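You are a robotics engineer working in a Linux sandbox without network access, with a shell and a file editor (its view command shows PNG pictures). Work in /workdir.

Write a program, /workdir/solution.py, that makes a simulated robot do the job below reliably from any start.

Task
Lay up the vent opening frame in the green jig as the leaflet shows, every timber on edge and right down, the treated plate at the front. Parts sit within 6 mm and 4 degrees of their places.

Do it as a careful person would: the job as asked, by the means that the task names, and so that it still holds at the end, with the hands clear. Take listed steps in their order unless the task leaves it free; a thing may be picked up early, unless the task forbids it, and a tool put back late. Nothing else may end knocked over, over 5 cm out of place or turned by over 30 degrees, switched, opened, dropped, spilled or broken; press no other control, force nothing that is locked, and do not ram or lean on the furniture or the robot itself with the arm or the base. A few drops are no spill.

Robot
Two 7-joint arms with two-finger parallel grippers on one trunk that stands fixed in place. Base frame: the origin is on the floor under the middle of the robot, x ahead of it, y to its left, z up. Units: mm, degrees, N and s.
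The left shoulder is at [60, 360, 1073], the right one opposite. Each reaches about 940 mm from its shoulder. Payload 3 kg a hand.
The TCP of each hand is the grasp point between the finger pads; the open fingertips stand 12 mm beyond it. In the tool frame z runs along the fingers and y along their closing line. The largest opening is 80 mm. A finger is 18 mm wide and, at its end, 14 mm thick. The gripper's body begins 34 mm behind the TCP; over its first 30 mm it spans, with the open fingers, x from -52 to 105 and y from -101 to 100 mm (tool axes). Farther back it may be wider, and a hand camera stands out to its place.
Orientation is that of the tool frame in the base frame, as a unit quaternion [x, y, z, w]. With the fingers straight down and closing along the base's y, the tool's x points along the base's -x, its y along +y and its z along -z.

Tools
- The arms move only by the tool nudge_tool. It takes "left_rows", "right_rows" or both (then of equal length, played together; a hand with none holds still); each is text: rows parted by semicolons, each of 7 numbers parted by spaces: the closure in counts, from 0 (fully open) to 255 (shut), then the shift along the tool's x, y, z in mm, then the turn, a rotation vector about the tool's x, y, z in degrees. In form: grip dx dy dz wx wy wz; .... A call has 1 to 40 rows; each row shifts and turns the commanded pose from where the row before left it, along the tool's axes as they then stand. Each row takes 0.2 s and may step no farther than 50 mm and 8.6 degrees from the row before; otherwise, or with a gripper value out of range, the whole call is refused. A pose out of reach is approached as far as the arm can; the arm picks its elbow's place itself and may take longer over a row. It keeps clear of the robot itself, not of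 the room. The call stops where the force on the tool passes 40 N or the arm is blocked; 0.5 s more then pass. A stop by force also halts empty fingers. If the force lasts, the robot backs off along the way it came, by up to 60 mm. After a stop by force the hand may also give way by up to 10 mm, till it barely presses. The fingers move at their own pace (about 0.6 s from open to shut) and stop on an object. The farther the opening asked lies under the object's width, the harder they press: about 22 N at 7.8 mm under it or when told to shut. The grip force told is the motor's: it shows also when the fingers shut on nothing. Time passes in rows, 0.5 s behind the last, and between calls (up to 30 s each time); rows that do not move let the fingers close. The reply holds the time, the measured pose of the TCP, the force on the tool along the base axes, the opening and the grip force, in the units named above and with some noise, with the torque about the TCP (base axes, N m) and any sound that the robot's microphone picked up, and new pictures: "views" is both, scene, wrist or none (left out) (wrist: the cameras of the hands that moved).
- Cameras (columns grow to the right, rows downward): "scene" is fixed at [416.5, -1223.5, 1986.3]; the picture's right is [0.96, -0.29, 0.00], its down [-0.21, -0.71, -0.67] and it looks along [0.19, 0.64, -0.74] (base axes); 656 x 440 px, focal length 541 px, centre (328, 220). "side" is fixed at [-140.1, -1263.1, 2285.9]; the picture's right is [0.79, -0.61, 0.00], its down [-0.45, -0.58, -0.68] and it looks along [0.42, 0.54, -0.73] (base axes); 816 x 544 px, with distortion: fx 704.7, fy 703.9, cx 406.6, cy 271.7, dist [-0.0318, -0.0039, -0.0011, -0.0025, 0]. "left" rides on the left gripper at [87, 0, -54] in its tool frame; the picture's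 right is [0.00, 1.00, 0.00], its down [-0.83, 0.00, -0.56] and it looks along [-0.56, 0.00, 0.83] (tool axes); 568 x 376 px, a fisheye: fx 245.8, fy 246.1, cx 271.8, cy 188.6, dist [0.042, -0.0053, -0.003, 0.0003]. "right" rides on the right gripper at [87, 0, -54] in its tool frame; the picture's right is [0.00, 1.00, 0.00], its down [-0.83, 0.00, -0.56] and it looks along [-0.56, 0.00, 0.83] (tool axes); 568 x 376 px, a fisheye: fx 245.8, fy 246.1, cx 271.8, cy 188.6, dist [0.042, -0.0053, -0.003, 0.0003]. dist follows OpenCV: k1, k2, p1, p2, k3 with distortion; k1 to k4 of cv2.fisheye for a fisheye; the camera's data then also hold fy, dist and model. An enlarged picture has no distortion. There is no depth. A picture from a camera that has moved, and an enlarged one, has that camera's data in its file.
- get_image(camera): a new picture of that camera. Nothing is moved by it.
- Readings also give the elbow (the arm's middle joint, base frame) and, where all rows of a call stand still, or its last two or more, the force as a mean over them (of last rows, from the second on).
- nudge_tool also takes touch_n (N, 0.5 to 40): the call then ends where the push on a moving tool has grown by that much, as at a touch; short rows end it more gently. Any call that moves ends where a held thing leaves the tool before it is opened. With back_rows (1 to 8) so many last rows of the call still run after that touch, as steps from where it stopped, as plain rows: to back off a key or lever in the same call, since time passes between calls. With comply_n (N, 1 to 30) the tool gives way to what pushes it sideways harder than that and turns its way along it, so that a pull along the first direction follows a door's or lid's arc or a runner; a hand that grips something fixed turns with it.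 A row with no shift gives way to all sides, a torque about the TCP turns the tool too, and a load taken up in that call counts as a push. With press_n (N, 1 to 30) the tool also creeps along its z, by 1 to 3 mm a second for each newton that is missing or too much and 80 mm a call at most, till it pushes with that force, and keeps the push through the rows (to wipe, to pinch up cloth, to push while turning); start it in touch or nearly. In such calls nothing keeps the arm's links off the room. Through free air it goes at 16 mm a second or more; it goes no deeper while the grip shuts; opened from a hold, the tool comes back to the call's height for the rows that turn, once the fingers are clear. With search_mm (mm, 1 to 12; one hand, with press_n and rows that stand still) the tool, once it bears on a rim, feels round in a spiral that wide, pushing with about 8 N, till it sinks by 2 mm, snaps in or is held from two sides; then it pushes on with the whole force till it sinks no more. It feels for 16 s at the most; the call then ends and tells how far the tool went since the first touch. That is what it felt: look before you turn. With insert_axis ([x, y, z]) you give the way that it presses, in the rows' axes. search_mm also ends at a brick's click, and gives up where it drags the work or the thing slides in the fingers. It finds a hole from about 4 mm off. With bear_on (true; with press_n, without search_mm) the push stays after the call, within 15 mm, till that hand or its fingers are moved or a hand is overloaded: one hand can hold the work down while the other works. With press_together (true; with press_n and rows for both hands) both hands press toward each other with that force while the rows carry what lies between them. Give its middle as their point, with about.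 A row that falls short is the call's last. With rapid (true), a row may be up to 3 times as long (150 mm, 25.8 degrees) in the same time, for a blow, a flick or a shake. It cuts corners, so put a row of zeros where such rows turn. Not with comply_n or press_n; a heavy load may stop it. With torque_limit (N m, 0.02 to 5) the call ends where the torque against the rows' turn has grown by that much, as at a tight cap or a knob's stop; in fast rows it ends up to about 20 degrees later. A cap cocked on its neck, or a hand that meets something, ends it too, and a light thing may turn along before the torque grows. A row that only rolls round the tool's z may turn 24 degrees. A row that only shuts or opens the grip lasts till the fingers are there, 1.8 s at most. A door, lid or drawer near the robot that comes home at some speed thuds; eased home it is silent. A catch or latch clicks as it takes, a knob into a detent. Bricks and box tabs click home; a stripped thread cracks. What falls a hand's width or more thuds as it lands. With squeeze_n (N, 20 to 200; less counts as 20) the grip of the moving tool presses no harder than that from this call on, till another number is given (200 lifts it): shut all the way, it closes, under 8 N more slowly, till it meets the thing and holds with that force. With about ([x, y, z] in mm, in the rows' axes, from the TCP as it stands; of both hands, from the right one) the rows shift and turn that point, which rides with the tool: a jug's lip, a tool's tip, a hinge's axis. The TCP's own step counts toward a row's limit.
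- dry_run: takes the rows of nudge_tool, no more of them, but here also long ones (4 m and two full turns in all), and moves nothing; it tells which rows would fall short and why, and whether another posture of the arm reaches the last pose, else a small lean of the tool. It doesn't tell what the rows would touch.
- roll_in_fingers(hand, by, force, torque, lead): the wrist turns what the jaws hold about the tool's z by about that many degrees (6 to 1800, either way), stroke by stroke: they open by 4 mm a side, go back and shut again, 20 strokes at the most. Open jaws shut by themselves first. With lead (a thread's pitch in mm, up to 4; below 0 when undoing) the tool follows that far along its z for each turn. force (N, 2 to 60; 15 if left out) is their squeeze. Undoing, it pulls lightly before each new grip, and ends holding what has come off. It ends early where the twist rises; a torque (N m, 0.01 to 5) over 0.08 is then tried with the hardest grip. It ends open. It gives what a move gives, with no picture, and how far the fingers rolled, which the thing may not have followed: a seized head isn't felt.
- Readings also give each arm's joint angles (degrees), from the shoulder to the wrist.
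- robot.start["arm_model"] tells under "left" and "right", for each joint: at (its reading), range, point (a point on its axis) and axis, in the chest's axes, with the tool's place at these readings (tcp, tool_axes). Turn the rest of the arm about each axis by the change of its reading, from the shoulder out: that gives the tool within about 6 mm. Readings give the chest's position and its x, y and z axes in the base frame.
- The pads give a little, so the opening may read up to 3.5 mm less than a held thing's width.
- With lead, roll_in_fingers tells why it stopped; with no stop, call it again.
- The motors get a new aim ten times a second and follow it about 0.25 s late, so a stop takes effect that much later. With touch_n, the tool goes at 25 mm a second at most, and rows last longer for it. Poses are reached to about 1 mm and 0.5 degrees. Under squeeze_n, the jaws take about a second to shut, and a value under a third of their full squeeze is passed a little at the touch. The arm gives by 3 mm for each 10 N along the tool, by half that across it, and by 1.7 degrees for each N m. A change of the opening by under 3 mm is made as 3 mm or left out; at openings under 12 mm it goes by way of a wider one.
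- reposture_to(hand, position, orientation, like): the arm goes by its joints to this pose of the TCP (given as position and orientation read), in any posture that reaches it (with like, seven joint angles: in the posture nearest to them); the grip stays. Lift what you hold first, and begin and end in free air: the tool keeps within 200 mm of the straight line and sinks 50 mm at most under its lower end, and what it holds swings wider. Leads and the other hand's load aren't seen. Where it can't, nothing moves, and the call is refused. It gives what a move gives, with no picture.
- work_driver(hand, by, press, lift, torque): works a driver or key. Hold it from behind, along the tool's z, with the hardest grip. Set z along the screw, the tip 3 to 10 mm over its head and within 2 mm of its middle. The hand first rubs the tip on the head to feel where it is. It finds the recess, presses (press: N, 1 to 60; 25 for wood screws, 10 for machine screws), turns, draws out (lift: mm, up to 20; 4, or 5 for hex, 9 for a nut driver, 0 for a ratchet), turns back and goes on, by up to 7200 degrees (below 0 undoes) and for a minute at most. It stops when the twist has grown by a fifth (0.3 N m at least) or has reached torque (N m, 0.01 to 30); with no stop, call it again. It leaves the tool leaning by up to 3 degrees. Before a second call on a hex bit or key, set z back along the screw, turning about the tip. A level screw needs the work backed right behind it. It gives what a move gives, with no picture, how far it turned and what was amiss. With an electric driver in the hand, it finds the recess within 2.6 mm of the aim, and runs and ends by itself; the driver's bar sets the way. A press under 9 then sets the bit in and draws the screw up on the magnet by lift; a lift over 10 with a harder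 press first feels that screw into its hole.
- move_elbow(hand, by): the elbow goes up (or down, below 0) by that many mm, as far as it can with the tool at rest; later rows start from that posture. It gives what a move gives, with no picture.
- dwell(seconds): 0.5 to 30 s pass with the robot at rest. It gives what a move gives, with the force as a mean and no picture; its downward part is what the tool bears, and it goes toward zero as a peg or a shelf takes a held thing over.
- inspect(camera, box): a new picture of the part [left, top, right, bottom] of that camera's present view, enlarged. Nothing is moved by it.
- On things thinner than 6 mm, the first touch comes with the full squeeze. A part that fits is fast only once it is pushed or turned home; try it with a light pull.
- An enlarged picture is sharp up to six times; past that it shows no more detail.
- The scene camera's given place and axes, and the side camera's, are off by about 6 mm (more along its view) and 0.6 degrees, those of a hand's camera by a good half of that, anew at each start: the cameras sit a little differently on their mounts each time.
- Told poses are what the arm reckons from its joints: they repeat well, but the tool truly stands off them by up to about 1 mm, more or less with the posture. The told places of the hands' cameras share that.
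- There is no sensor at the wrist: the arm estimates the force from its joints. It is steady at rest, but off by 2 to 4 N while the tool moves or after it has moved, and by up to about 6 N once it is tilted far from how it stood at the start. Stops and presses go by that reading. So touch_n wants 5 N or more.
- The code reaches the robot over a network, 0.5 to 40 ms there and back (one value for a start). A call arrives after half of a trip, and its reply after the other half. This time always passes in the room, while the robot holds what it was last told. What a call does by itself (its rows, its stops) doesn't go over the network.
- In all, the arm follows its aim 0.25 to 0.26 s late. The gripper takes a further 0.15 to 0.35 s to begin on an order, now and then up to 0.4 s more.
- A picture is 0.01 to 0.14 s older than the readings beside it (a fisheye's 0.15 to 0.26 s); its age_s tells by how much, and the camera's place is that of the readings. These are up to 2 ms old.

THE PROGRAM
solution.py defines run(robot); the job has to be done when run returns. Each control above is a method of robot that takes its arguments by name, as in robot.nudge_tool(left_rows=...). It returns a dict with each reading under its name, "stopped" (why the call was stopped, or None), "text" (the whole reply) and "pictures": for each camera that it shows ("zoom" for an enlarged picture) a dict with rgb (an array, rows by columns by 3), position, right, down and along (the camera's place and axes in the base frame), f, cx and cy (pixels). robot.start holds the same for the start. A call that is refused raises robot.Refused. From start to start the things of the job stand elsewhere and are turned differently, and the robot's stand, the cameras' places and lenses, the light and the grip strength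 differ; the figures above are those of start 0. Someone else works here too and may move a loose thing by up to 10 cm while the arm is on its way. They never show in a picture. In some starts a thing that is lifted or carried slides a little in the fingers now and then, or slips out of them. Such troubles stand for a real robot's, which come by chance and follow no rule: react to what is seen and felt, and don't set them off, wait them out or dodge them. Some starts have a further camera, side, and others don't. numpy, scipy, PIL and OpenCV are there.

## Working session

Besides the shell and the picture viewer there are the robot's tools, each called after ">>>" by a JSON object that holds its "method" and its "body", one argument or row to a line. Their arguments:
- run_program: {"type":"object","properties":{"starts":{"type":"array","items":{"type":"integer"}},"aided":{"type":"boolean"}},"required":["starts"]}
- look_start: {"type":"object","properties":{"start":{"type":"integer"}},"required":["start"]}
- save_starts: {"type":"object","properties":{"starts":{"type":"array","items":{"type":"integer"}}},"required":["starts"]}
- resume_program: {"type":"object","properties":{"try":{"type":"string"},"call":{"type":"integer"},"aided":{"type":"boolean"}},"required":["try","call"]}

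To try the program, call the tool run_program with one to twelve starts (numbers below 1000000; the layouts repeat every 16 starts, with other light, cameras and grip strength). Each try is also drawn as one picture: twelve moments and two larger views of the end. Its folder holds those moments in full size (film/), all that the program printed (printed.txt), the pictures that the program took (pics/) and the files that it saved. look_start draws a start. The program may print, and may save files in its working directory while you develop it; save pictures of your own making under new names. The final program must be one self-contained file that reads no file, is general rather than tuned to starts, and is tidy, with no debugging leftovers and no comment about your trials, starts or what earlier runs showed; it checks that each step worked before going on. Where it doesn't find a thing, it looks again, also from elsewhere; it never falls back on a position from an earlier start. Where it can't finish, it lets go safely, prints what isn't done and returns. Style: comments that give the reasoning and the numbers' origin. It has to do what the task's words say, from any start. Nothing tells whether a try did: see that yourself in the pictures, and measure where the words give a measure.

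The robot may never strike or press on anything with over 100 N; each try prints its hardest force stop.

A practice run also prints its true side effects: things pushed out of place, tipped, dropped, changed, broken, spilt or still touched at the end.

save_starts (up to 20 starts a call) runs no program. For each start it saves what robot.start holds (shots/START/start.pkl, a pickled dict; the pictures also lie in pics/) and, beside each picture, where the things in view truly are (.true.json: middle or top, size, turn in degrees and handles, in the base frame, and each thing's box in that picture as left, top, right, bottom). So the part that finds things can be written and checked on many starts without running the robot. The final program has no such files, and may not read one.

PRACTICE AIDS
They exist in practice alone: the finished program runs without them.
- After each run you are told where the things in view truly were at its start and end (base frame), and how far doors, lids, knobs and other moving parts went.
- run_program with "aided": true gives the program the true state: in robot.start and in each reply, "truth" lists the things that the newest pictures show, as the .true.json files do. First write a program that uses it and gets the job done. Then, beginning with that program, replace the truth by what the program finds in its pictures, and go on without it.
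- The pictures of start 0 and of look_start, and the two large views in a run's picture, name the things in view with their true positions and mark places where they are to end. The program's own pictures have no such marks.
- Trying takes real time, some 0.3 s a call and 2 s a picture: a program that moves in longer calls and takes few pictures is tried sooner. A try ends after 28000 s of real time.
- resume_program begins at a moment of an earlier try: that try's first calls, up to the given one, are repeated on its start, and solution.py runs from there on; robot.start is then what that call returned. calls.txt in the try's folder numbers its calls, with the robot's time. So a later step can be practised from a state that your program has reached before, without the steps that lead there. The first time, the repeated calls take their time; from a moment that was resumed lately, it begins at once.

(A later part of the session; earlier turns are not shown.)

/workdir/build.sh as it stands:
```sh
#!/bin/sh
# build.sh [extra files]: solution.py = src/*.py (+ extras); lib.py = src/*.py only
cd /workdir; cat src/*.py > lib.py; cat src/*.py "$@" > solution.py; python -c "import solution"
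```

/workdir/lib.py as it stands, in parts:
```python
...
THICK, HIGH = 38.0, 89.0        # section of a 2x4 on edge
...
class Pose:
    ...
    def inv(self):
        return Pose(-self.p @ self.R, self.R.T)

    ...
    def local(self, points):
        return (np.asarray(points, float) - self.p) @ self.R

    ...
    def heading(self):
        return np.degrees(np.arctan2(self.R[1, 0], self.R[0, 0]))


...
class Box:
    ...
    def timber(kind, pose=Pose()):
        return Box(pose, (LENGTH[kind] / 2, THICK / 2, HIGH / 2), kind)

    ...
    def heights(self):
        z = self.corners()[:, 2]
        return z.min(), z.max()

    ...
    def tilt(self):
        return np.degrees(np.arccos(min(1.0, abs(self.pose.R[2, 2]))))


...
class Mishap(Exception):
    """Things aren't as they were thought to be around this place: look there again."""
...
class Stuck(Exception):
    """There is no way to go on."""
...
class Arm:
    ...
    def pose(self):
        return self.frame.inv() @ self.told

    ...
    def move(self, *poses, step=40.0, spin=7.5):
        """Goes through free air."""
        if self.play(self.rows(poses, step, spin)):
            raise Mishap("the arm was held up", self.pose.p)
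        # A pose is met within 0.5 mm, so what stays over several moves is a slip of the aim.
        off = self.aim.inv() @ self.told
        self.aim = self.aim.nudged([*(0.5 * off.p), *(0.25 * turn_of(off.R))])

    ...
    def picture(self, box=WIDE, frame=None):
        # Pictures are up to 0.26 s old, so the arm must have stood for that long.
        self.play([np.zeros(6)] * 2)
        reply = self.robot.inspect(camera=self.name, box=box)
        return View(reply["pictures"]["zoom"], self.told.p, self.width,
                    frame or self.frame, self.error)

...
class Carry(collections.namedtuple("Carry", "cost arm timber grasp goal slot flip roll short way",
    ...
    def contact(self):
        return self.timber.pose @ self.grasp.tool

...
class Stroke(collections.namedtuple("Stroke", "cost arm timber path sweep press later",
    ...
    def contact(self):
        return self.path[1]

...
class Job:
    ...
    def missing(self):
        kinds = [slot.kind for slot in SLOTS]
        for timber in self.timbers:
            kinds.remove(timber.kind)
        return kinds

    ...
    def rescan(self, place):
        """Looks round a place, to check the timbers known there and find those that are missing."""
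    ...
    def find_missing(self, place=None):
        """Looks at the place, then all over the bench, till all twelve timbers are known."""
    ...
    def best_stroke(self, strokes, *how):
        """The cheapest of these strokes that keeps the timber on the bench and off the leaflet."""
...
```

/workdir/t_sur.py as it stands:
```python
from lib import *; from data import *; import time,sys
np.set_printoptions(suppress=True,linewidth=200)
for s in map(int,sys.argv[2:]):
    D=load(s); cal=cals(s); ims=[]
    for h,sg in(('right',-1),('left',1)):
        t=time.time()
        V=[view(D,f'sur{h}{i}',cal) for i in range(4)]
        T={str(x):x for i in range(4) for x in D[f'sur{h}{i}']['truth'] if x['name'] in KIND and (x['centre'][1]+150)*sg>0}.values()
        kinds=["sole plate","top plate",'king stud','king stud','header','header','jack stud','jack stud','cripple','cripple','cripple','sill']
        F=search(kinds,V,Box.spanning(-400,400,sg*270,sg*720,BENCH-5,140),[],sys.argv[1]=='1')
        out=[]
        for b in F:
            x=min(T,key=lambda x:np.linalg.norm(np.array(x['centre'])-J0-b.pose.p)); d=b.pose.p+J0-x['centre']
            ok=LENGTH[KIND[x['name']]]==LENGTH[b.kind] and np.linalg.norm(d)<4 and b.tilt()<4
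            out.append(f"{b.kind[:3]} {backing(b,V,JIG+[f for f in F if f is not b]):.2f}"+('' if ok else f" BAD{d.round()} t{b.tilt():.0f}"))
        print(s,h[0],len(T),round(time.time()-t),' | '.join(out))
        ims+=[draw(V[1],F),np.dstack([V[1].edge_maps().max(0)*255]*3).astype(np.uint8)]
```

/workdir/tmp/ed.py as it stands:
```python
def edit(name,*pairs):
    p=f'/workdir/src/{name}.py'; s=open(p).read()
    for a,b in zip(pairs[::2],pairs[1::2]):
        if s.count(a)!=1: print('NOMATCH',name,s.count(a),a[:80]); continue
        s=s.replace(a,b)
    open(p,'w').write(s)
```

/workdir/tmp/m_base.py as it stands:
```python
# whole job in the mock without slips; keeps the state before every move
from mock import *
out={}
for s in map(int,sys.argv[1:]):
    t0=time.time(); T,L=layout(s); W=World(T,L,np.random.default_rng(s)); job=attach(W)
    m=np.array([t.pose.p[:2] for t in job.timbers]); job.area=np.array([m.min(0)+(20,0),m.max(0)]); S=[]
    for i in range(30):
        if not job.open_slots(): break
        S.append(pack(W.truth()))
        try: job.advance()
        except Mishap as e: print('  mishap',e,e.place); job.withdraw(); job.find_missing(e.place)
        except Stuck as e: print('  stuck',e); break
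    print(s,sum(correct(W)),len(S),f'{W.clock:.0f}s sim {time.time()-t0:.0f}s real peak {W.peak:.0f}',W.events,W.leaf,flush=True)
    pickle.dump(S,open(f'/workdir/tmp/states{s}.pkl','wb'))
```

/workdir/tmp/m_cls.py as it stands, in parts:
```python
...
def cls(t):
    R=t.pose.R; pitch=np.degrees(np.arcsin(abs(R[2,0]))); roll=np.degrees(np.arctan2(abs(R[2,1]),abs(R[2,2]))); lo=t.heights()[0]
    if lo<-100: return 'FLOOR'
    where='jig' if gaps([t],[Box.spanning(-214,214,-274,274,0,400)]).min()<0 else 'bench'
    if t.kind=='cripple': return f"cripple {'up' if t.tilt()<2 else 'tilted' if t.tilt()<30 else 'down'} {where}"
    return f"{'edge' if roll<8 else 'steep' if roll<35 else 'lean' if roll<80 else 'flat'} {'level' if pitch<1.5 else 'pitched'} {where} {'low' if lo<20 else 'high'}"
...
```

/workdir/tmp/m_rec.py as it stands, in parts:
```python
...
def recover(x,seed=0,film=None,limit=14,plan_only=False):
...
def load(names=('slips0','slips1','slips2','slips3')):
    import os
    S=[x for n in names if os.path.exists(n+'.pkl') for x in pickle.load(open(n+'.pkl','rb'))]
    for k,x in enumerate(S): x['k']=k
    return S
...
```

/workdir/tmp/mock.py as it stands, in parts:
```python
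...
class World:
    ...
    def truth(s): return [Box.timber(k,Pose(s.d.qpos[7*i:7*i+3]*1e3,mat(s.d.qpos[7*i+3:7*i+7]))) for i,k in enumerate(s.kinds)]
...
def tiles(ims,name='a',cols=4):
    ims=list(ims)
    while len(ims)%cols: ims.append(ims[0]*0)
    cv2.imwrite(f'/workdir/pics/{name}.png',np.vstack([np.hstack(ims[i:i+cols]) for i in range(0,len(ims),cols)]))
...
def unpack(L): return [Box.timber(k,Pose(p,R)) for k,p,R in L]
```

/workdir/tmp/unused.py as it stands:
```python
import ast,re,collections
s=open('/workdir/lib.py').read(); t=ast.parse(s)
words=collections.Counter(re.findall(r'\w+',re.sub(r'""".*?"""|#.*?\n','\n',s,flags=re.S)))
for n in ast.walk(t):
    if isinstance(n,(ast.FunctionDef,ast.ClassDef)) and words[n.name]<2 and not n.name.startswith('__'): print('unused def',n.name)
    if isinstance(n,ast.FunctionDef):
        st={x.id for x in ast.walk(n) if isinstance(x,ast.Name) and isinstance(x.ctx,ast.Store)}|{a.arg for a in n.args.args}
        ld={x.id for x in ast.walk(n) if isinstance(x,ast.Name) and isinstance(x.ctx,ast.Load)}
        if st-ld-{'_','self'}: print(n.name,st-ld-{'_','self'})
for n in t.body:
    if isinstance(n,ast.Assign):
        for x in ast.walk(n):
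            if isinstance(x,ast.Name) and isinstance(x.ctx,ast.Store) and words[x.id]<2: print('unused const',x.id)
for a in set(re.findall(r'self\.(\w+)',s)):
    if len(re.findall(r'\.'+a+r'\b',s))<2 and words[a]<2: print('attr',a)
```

```bash
cd /workdir/tmp; sed -i 's/m.max(0)\])/np.maximum(m.max(0),(214,0))])/' m_rec.py m_base.py; cat m_rec.py; cat batch.sh; export OMP_NUM_THREADS=1; (for k in 103 141 305 17 66 225 294; do timeout 200 python m_rec.py - $k || echo $k TIMEOUT; done > o1.txt 2>&1 &); for k in 46 190 242 ; do timeout 180 python m_rec.py - $k || echo $k TIMEOUT; done; cat o1.txt
```

```text
# recovery from saved slip states in the mock
from mock import *
from m_cls import cls
import traceback
def describe(m,slot=None):
    if isinstance(m,Carry): return f"{m.arm.name[0]}{m.timber.kind[:2]}{'' if m.slot else '>%.0f,%.0f'%tuple(m.goal.p[:2])}"
    k='home' if slot else 'drag' if m.press else 'push' if len(m.path)==3 else 'lever' if len(m.path)>9 else 'rake'
    return f"{m.arm.name[0]}{m.timber.kind[:2]}:{k}{m.cost:.0f}"
def recover(x,seed=0,film=None,limit=14,plan_only=False):
    T0,L=layout(x['s']); W=World(unpack(x['T']),L,np.random.default_rng(seed)); job=attach(W)
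    m=np.array([t.pose.p[:2] for t in T0]); job.area=np.array([m.min(0)+(20,0),np.maximum(m.max(0),(214,0))]); out=[]
    if plan_only: return W,job
    nm=job.next_move
    def next_move():
        mv=nm()
        if not mv[0]: return mv
        out.append(describe(*mv))
        if film is not None: film.append(picture(W.truth(),L,mv[0].timber.pose.p[:2]*(0.5,1),span=650,size=300,label=f"{x.get('k','')} {out[-1]}",extra=hand_boxes(mv[0].contact(),0 if isinstance(mv[0],Stroke) else 50)[:2]))
        return mv
    job.next_move=next_move
    had=sum(any(t.kind==sl.kind and sl.holds(t) for t in unpack(x['before'])) for sl in SLOTS); ok=False
    for i in range(limit):
        T=W.truth()
        if min(t.pose.p[2] for t in T)<-100: out.append('FLOOR'); break
        loose=[t for t in T if not any(sl.holds(t) for sl in SLOTS)]
        if sum(correct(W))>had and all(t.tilt()<2 and t.pose.p[2]<30 for t in loose) or not job.open_slots(): ok=sum(correct(W))>had or all(correct(W)); break
        if sum(correct(W))>had+1 and all(t.tilt()<2 and t.pose.p[2]<30 for t in loose): ok=True; break
        try: job.advance()
        except Mishap as e:
            out.append('!'+str(e).split()[-1]); job.withdraw()
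            try: job.find_missing(e.place)
            except Stuck as e: out.append('LOST'); break
        except Stuck as e: out.append('STUCK '+str(e)); break
        except Exception: out.append(traceback.format_exc()[-400:]); break
    if film is not None: film.append(picture(W.truth(),L,unpack(x['T'])[x['who']].pose.p[:2]*(0.5,1),span=650,size=300,label='end'))
    return ok,out,W
def load(names=('slips0','slips1','slips2','slips3')):
    import os
    S=[x for n in names if os.path.exists(n+'.pkl') for x in pickle.load(open(n+'.pkl','rb'))]
    for k,x in enumerate(S): x['k']=k
    return S
if __name__=='__main__':
    S=load(); film=[] if sys.argv[1]=='film' else None
    for k in map(int,sys.argv[2:]):
        x=S[k]; t0=time.time(); ok,out,W=recover(x,k,film,limit=22); t=unpack(x['T'])[x['who']]
        print(k,'ok' if ok else 'FAIL',f'{time.time()-t0:.0f}s',t.kind[:3],cls(t),'|',' '.join(out),W.events or '','LEAF' if W.leaf else '',flush=True)
    if film: tiles(film[:20],cols=5)
# batch.sh name k...: as par.sh, on a snapshot of lib.py, in the background
n=$1; shift; mkdir -p /workdir/tmp/snap_$n; cp /workdir/lib.py /workdir/tmp/snap_$n/; export LIBDIR=/workdir/tmp/snap_$n OMP_NUM_THREADS=1
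cd /workdir/tmp; : > b_$n.txt
echo "$@" | tr ' ' '\n' | xargs -P ${NP:-2} -I{} sh -c "nice timeout 300 python m_rec.py - {} >> b_$n.txt 2>&1 || echo {} TIMEOUT >> b_$n.txt"
echo done >> b_$n.txt
46 ok 51s hea edge level jig low | rhe:home12 !should rhe:home51 !should rhe:home91  
190 TIMEOUT
242 TIMEOUT
103 FAIL 9s kin edge pitched jig low | rki>-6,-367 STUCK no top plate can be got to its place  
141 FAIL 6s kin edge pitched jig low | rki>11,-409 STUCK no top plate can be got to its place  
305 FAIL 10s kin edge pitched jig low | lki>-54,383 STUCK no top plate can be got to its place  
17 FAIL 21s kin flat pitched bench low | lki rki:drag0 rki:drag34 rki:drag29 rki:drag17 rki:drag19 rki:drag0 rki:drag40 rki:drag45 rki:drag31 FLOOR  
66 FAIL 55s top lean level jig low | rto:drag83 rki>17,-390 rto:drag8 rto:drag101 rto:drag141 rto:drag170 rto:drag207 rto:drag236 rto:drag275 rto:drag190 STUCK no top plate can be got to its place  
225 ok 26s sol flat level jig high | lso:drag0 lso:drag26 lso:rake38 lso:drag16 lso:rake45 lso:rake35 lso:drag8 lso:rake47 lso:rake46 lso:drag8 lso:drag35 lso:rake48 lso:drag15 lso:rake44 lso:drag28 lso:drag27 lso:rake20 lso ['force stop', 'force stop'] 
294 ok 36s top flat pitched jig high | rto:rake14 !was rto:rake22 !was rto:rake37 rto:rake43 rto:rake46 rto:drag12 rto:rake34 rto:drag18 rto:rake49 rto:drag37 rto:drag17 rto:rake36 rto:drag39 rto:rake38 rto:drag23 rto:drag45 rto:drag30 rto:rake-0 rto  
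```

```bash
cd /workdir/tmp; export OMP_NUM_THREADS=1; timeout 500 python m_rec.py film 103 141 305 66 17 | cut -c1-100; grep -n "def tiles" -A6 mock.py
```

```text
103 FAIL 10s kin edge pitched jig low | rki>-6,-367 STUCK no top plate can be got to its place  
141 FAIL 7s kin edge pitched jig low | rki>11,-409 STUCK no top plate can be got to its place  
305 FAIL 11s kin edge pitched jig low | lki>-54,383 STUCK no top plate can be got to its place  
66 FAIL 58s top lean level jig low | rto:drag83 rki>17,-390 rto:drag8 rto:drag101 rto:drag141 rto:dr
17 FAIL 22s kin flat pitched bench low | lki rki:drag0 rki:drag34 rki:drag29 rki:drag17 rki:drag19 r
166:def tiles(ims,name='a',cols=4):
167-    ims=list(ims)
168-    while len(ims)%cols: ims.append(ims[0]*0)
169-    cv2.imwrite(f'/workdir/pics/{name}.png',np.vstack([np.hstack(ims[i:i+cols]) for i in range(0,len(ims),cols)]))
170-def correct(W):
171-    T=W.truth()
172-    return [any(t.kind==sl.kind and np.linalg.norm(t.pose.p-sl.box.pose.p)<6 and abs(np.diag(sl.box.pose.R.T@t.pose.R)).min()>np.cos(np.radians(4)) for t in T) for sl in SLOTS]
```

View /workdir/pics/a.png

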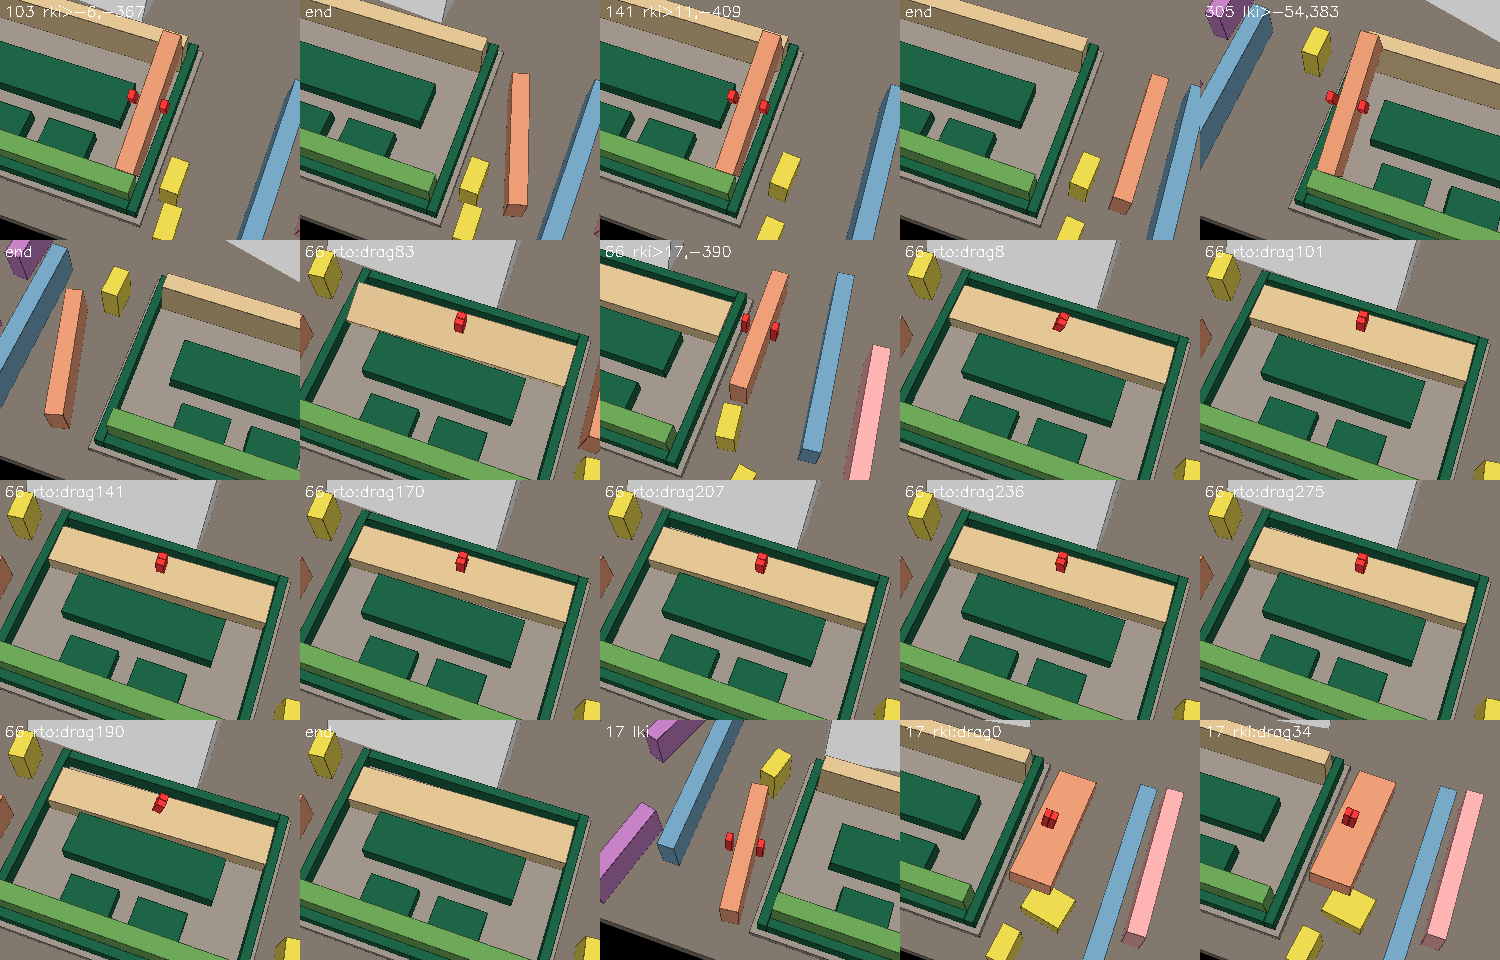

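```bash
cd /workdir/tmp; cat > e1.py <<'E'
from ed import edit
edit('g_job',
'''        self.patience = 0 ''','''        self.stirred = None     # where a timber was lifted since the last search
        self.patience = 0 ''',
'''        if place is not None:
            self.rescan(place)
''','''        if place is not None:
            self.rescan(place)
        self.stirred = None
''',
'''            if move:
                break
        else:
            raise Stuck(f"no {''','''            if move:
                break
            if self.stirred is not None:
                raise Mishap("others may have shifted where a timber was lifted", self.stirred)
        else:
            raise Stuck(f"no {''',
'''            (self.insert if move.slot else self.set_down)(move)
            if self.missing():
                self.find_missing(move.contact().p)
''','''            (self.insert if move.slot else self.set_down)(move)
            self.stirred = move.contact().p
            if self.missing():
                self.find_missing(self.stirred)
''')
E
python e1.py; cd ..; ./build.sh; cd tmp; grep -n "def attach" -A75 mock.py
```

```text
127:def attach(W):
128-    rng=W.rng
129-    def seen(t,level=None):
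130-        p=t.pose.shifted(rng.normal(size=3)*(0.4,0.4,0.3))
131-        t=t.at(Pose(p.p,turn(rng.normal(size=3),0.1)@p.R))
132-        if abs(t.pose.R[2]).max()>np.cos(np.radians(1.2)):
133-            z=t.pose.p[2]; t=levelled(t,FIXED)[0]; t.pose.p[2]=z
134-        return t
135-    def near(timber):
136-        c=[t for t in W.truth() if t.kind==timber.kind and same_place(t,timber,14)]
137-        if not c: return None
138-        t=c[0]; return t.at(max((t.pose@Pose(R=F) for F in FLIPS),key=lambda p:np.trace(p.R.T@timber.pose.R)))
139-    def refine(timber,*a,**k):
140-        t=near(timber); return (seen(t),0.8) if t else (timber,0.0)
141-    def search(kinds,views,region,known,fallen,hunches=()):
142-        W.rest(); return [seen(t) for t in W.truth() if t.pose.p[2]>-50 and not any(k.kind==t.kind and same_place(k,t,14) for k in known)]
143-    def in_fingers(held,view,pushed):
144-        if W.hold is None: return held,0
145-        t=W.truth()[W.hold[0]]; tool=view.camera@MOUNT.inv()
146-        return held.at(max((tool.inv()@t.pose@Pose(R=F) for F in FLIPS),key=lambda p:np.trace(p.R.T@held.pose.R))),0.5
147-    def picture(arm,*a):
148-        arm.play([np.zeros(6)]*2); return Eye(arm)
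149-    lib.backing=lambda *a:0.5
150-    lib.refine,lib.search,lib.in_fingers,Arm.picture=refine,search,in_fingers,picture
151-    job=Job(W)
152-    for a in job.arms: a.frame=Pose(J0); job.parked.add(a)
153-    job.timbers=[seen(t) for t in W.truth()]; job.leaflet=W.leaflet
154-    return job
155-COL={'sole plate':(90,170,110),'top plate':(150,200,230),'king stud':(120,160,240),'header':(200,170,120),'jack stud':(200,130,200),'cripple':(80,220,240),'sill':(180,180,255)}
156-def picture(T,leaflet=None,mid=(0,0),span=800,size=400,extra=(),label=''):
157-    eye=np.array([mid[0]-420,mid[1]-150,1000.]); f=unit(np.array([*mid,20])-eye); r=unit(np.cross(f,Z)); R=np.array([r,np.cross(f,r),f]).T
158-    u,v=np.meshgrid(np.arange(size)-size/2,np.arange(int(size*.8))-size*.4); rays=np.stack([u,v,0*u+size*1100/span],-1)@R.T
159-    im=np.zeros(u.shape+(3,)); depth=np.full(u.shape,np.inf)
160-    things=[(Box.spanning(-286,560,-720,800,-60,BENCH),(110,120,130)),(BASE,(140,150,160))]+[(b,(70,100,30)) for b in JIG]+[(t,COL[t.kind]) for t in T]+[(b,(60,60,255)) for b in extra]+([(leaflet,(255,255,255))] if leaflet else [])
161-    for b,c in things:
162-        o=b.pose.local(eye); d=rays@b.pose.R+1e-9; a1,a2=(-b.half-o)/d,(b.half-o)/d; lo=np.minimum(a1,a2); t=lo.max(-1); ok=(t<np.maximum(a1,a2).min(-1))&(t<depth)&(t>0)
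163-        ax=lo.argmax(-1); P=abs(o+d*t[...,None]); edge=((b.half-P)<1.6).sum(-1)>1
164-        im[ok]=(np.array(c)*((0.55+0.45*abs(b.pose.R[2])[ax])*np.where(edge,.45,1))[...,None])[ok]; depth[ok]=t[ok]
165-    im=im.astype(np.uint8); cv2.putText(im,label,(4,16),0,0.5,(255,255,255),1); return im
166-def tiles(ims,name='a',cols=4):
167-    ims=list(ims)
168-    while len(ims)%cols: ims.append(ims[0]*0)
169-    cv2.imwrite(f'/workdir/pics/{name}.png',np.vstack([np.hstack(ims[i:i+cols]) for i in range(0,len(ims),cols)]))
170-def correct(W):
171-    T=W.truth()
172-    return [any(t.kind==sl.kind and np.linalg.norm(t.pose.p-sl.box.pose.p)<6 and abs(np.diag(sl.box.pose.R.T@t.pose.R)).min()>np.cos(np.radians(4)) for t in T) for sl in SLOTS]
173-def pack(T): return [(t.kind,t.pose.p,t.pose.R) for t in T]
174-def unpack(L): return [Box.timber(k,Pose(p,R)) for k,p,R in L]
```

```bash
cd /workdir/tmp; export OMP_NUM_THREADS=1; sed -i 's/        out.append(describe(\*mv))/        out.append(describe(*mv))\n        if os.environ.get("V"): print(out[-1],job.patience,round(time.process_time()),end=" | ",flush=True)/; s/^import traceback/import traceback,os/' m_rec.py; (for k in 103 141 305 190 ; do V=1 timeout 250 python m_rec.py - $k || echo $k TIMEOUT; done > o1.txt 2>&1 &); for k in 242 331 356; do V=1 timeout 180 python m_rec.py - $k || echo $k TIMEOUT; done; cat o1.txt
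```

```text
rto:rake-0 50 0 | rto:drag90 200 14 | rto:drag90 200 27 | rto:drag97 200 38 | rto:drag96 200 53 | rto:drag97 200 65 | lto:drag120 200 77 | lto:drag134 200 86 | lto:drag120 200 101 | rto:drag105 200 113 | rto:drag125 200 126 | lto:drag140 200 139 | rto:drag133 200 151 | rto:drag100 200 162 | rto:drag99 200 173 | 242 TIMEOUT
rki 50 2 | rki:drag0 50 4 | rki:drag28 50 5 | rki:drag41 50 6 | lki:rake43 50 7 | lki:lever18 50 9 | lhe>157,487 50 12 | lki:rake4 50 13 | 331 ok 14s kin flat pitched jig low | rki rki:drag0 rki:drag28 rki:drag41 lki:rake43 lki:lever18 lhe>157,487 lki:rake4  
rto:drag91 200 15 | rto:drag91 200 29 | rto:drag98 200 42 | rto:drag97 200 55 | rto:drag119 200 67 | lto:drag124 200 79 | rto:drag138 200 92 | lto:drag129 200 105 | rto:drag154 200 119 | rto:drag124 200 130 | rto:drag177 200 140 | rto:drag144 200 151 | lto:drag155 200 162 | rto:drag181 200 172 | 356 TIMEOUT
rki>-6,-367 50 1 | rki 50 8 | 103 ok 9s kin edge pitched jig low | rki>-6,-367 !lifted rki  
rki>11,-409 50 1 | lki 50 7 | 141 ok 8s kin edge pitched jig low | rki>11,-409 !lifted lki  
lki>-54,383 50 3 | lki 50 9 | 305 ok 10s kin edge pitched jig low | lki>-54,383 !lifted lki  
rto:drag92 200 16 | rto:drag99 200 27 | rto:drag99 200 41 | rto:drag124 200 52 | rto:drag139 200 63 | rto:drag146 200 72 | rto:drag116 200 85 | lto:drag124 200 97 | lto:drag148 200 109 | rto:drag148 200 122 | rto:drag194 200 132 | rto:drag188 200 141 | rto:drag183 200 151 | rto:drag189 200 161 | rto:drag237 200 170 | rto:drag227 200 179 | lto:drag190 200 188 | lto:drag221 200 199 | rto:drag220 200 210 | lto:drag264 200 219 | rto:drag249 200 229 | rto:drag260 200 238 | 190 FAIL 240s top edge pitched jig low | rto:drag92 rto:drag99 rto:drag99 rto:drag124 rto:drag139 rto:drag146 rto:drag116 lto:drag124 lto:drag148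 rto:drag148 rto:drag194 rto:drag188 rto:drag183 rto:drag189 rto:drag237 rto:drag227 lto:drag190 lto:drag221 rto:drag220 lto:drag264 rto:drag249 rto:drag260  
```

```bash
cd /workdir/tmp; export OMP_NUM_THREADS=1; cat > m_see.py <<'E'
from m_rec import *
S=load(); ims=[]
for k in map(int,sys.argv[1:]):
    x=S[k]; W,job=recover(x,k,plan_only=True); t=unpack(x['T'])[x['who']]
    print(k,t.pose.p.round(),round(t.pose.heading(),1),round(t.tilt()),t.pose.R[2].round(2),[round(h) for h in t.heights()])
    ims.append(picture(W.truth(),job.leaflet,(50,0),span=800,size=450,label=str(k)))
tiles(ims,cols=3)
from collections import Counter
print(Counter(unpack(x['T'])[x['who']].kind for x in S))
print(Counter(cls(unpack(x['T'])[x['who']]) for x in S if unpack(x['T'])[x['who']].kind=='top plate'))
E
python m_see.py 190 242 356 376 66 386; cat m_gen.py
```

```text
190 [154. -44.  65.] 90.4 5 [-0.  0.  1.] [0, 131]
242 [175. -27.  56.] 98.8 62 [-0.  1.  0.] [-1, 114]
356 [151. -15.  64.] 91.6 5 [-0.  0.  1.] [0, 128]
376 [159. -20.  64.] 90.2 5 [-0. -0.  1.] [0, 128]
66 [114.  -0.  37.] 91.4 71 [ 0. -1. -0.] [1, 74]
386 [115.   0.  38.] 90.8 86 [ 0. -1. -0.] [0, 76]
Counter({'jack stud': 94, 'cripple': 93, 'header': 69, 'king stud': 62, 'top plate': 39, 'sill': 32, 'sole plate': 29})
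Counter({'edge pitched jig low': 9, 'edge level bench low': 6, 'flat level jig high': 4, 'edge level bench high': 4, 'edge level jig high': 4, 'flat level jig low': 3, 'flat pitched jig low': 3, 'edge pitched jig high': 2, 'lean level jig low': 1, 'lean level bench low': 1, 'lean pitched jig low': 1, 'flat pitched jig high': 1})
# forced slips: saves the states that they lead to
from mock import *
part=int(sys.argv[1]); out=[]; rng=np.random.default_rng(100+part); t0=time.time()
while time.time()-t0<float(sys.argv[2]):
    s=int(rng.choice([k for k in range(16) if k!=10])); S=pickle.load(open(f'states{s}.pkl','rb')); i=int(rng.integers(len(S)))
    T0,L=layout(s); W=World(unpack(S[i]),L,rng); job=attach(W); m=np.array([t.pose.p[:2] for t in T0]); job.area=np.array([m.min(0)+(20,0),m.max(0)])
    if any(sl.lacks(t) for sl in job.open_slots() for t in job.loose()): continue
    W.slip_chance=1; W.window=(0.2,11); who=[]
    W.on_slip=lambda: who.append((W.hold[0],W.truth()[W.hold[0]].pose.p))
    try: job.advance(); continue
    except Mishap as e: job.withdraw(); W.rest()
    except Stuck as e: continue
    if who: out.append(dict(s=s,i=i,T=pack(W.truth()),who=who[0][0],at=who[0][1],leaf=W.leaf,before=S[i]))
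pickle.dump(out,open(f'slips{part}.pkl','wb')); print(len(out))
```

View /workdir/pics/a.png

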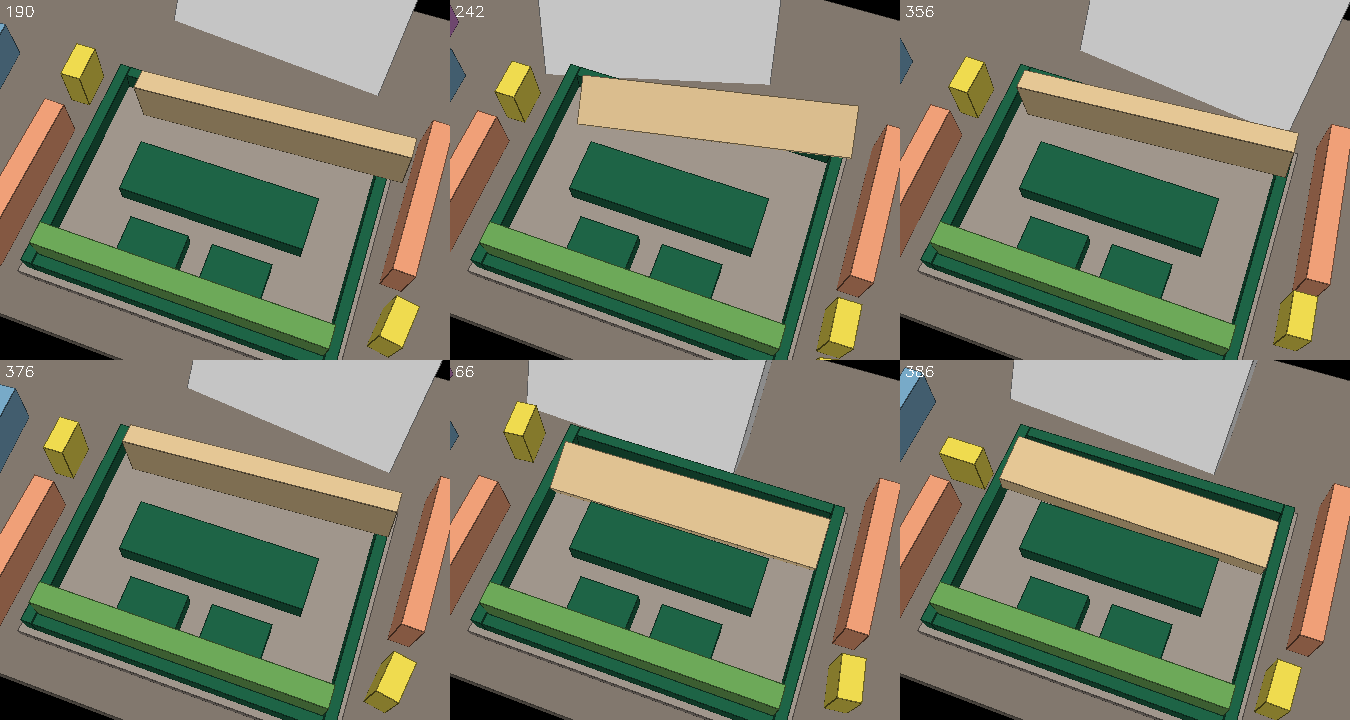

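```bash
cd /workdir/tmp; cat > e1.py <<'E'
from ed import edit
edit('f_plan',
'''    def lacks(self, timber):
        """How far the timber has yet to slide to be home; 0 if that wouldn't bring it here."""
        way = self.box.pose.p - timber.pose.p
        short = way @ self.home
        aligned = abs(np.diag(self.box.pose.R.T @ timber.pose.R)).min() > np.cos(np.radians(15))
        near = 0 < short < 60 and np.linalg.norm(way - short * self.home) < 7
        return short if timber.kind == self.kind and aligned and near else 0
''','''    def aligned(self, timber, degrees):
        cosines = abs(np.diag(self.box.pose.R.T @ timber.pose.R))
        return timber.kind == self.kind and cosines.min() > np.cos(np.radians(degrees))

    def lacks(self, timber):
        """How far the timber has yet to slide to be home; 0 if that wouldn't bring it here."""
        way = self.box.pose.p - timber.pose.p
        short = way @ self.home
        near = 0 < short < 60 and np.linalg.norm(way - short * self.home) < 7
        return short if near and self.aligned(timber, 15) else 0

    def overhang(self, timber):
        """How far the timber has to slide lengthwise for a raised end to drop in; or else 0."""
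        along, across, up = self.box.pose.local(timber.pose.p)
        near = abs(along) < self.box.half[0] and abs(across) < 60 and up > 4
        return along if near and self.aligned(timber, 15) else 0
''',
'''        seat = self.box.pose.inv() @ timber.pose
        return (timber.kind == self.kind and np.linalg.norm(seat.p) < 5
                and abs(np.diag(seat.R)).min() > np.cos(np.radians(3))
                and timber.heights()[1] < HIGH + 4)
''','''        return (np.linalg.norm(timber.pose.p - self.box.pose.p) < 5 and self.aligned(timber, 3)
                and timber.heights()[1] < HIGH + 4)
''')
edit('g_job',
'''        tries = []
''','''        for slot in slots:
            # It is dragged 8 mm farther, as the arm gives.
            if (off := slot.overhang(timber)) and (move := self.best_stroke(
                    drags, timber, -np.sign(off) * slot.toward, abs(off) + 8, solids)):
                return move
        tries = []
''')
E
python e1.py; cd ..; ./build.sh; cd tmp; export OMP_NUM_THREADS=1; (for k in 190 356 ; do V=1 timeout 250 python m_rec.py - $k || echo $k TIMEOUT; done > o1.txt 2>&1 &); for k in 376 242; do V=1 timeout 180 python m_rec.py - $k || echo $k TIMEOUT; done; cat o1.txt
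```

```text
rto:drag15 50 0 | 376 ok 1s top edge pitched jig low | rto:drag15  
rto:rake-0 50 0 | rto:drag8 50 2 | rto:drag8 50 3 | lto:drag34 50 4 | rto:drag55 95 11 | rto:drag70 95 18 | lto:drag70 95 24 | lto:drag106 200 37 | rto:drag127 200 50 | rto:drag143 200 62 | lto:drag140 200 73 | lto:drag173 200 85 | rto:drag184 200 96 | rto:drag140 200 107 | rto:drag8 50 109 | rto:drag88 95 114 | rto:drag126 200 125 | lto:drag154 200 135 | lto:drag132 200 145 | rto:drag126 200 156 | lto:drag117 200 167 | rto:home17 50 167 | 242 FAIL 170s top lean pitched jig low | rto:rake-0 rto:drag8 rto:drag8 lto:drag34 rto:drag55 rto:drag70 lto:drag70 lto:drag106 rto:drag127 rto:drag143 lto:drag140 lto:drag173 rto:drag184 rto:drag140 rto:drag8 rto:drag88 rto:drag126 lto:drag154 lto:drag132 rto:drag126 lto:drag117 rto:home17  
rto:drag8 50 0 | rto:drag15 50 2 | 190 ok 2s top edge pitched jig low | rto:drag8 rto:drag15  
rto:drag8 50 0 | rto:drag33 50 2 | lto:drag42 50 3 | lto:drag70 95 9 | rto:drag81 95 17 | rto:drag113 200 28 | lto:drag125 200 41 | rto:drag122 200 53 | rto:drag137 200 65 | 356 ok 67s top edge pitched jig low | rto:drag8 rto:drag33 lto:drag42 lto:drag70 rto:drag81 rto:drag113 lto:drag125 rto:drag122 rto:drag137  
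```

```bash
cd /workdir; export OMP_NUM_THREADS=1; cd tmp; (timeout 500 python m_base.py 2 13 > o1.txt 2>&1; cp keep/states*.pkl .) & cd /workdir; timeout 500 python t_sur.py 0 0 3 9 13 | tail -8; wait; cat tmp/o1.txt | tail; python tmp/unused.py; awk 'length>100' solution.py; cat tmp/x.py
```

```text
0 r 6 6 top 0.80 | hea 0.85 | kin 0.84 | sil 0.68 | cri 0.88 | cri 0.75
0 l 6 6 sol 0.79 | hea 0.84 | kin 0.81 | jac 0.76 | jac 0.63 | cri 0.85
3 r 6 6 top 0.76 | hea 0.86 | kin 0.82 | sil 0.67 | cri 0.75 | cri 0.75
3 l 6 6 sol 0.71 | hea 0.81 | kin 0.72 | jac 0.70 | jac 0.64 | cri 0.79
9 r 6 6 top 0.85 | hea 0.82 | kin 0.84 | sil 0.66 | cri 0.87 | cri 0.80
9 l 6 6 kin 0.85 | cri 0.79 | hea 0.80 | jac 0.68 | sol 0.67 | jac 0.60
13 r 6 6 hea 0.87 | kin 0.87 | cri 0.85 | top 0.78 | cri 0.76 | sil 0.70
13 l 6 6 sol 0.79 | hea 0.84 | kin 0.76 | jac 0.78 | jac 0.68 | cri 0.84
2 12 18 666s sim 63s real peak 10 [] 0
13 12 19 694s sim 60s real peak 14 [] 0
unused def run
_S.update(drops=3,moves=1,chance={'':0.3}); MOVES=50
```

```bash
cd /workdir; ./build.sh tmp/dbg.py; df -h . | tail -1; du -sh runs; pgrep -af "m_rec|m_base"
```

```text
/dev/vda        252G  4.9G   77G   6% /
3.2G	runs
```

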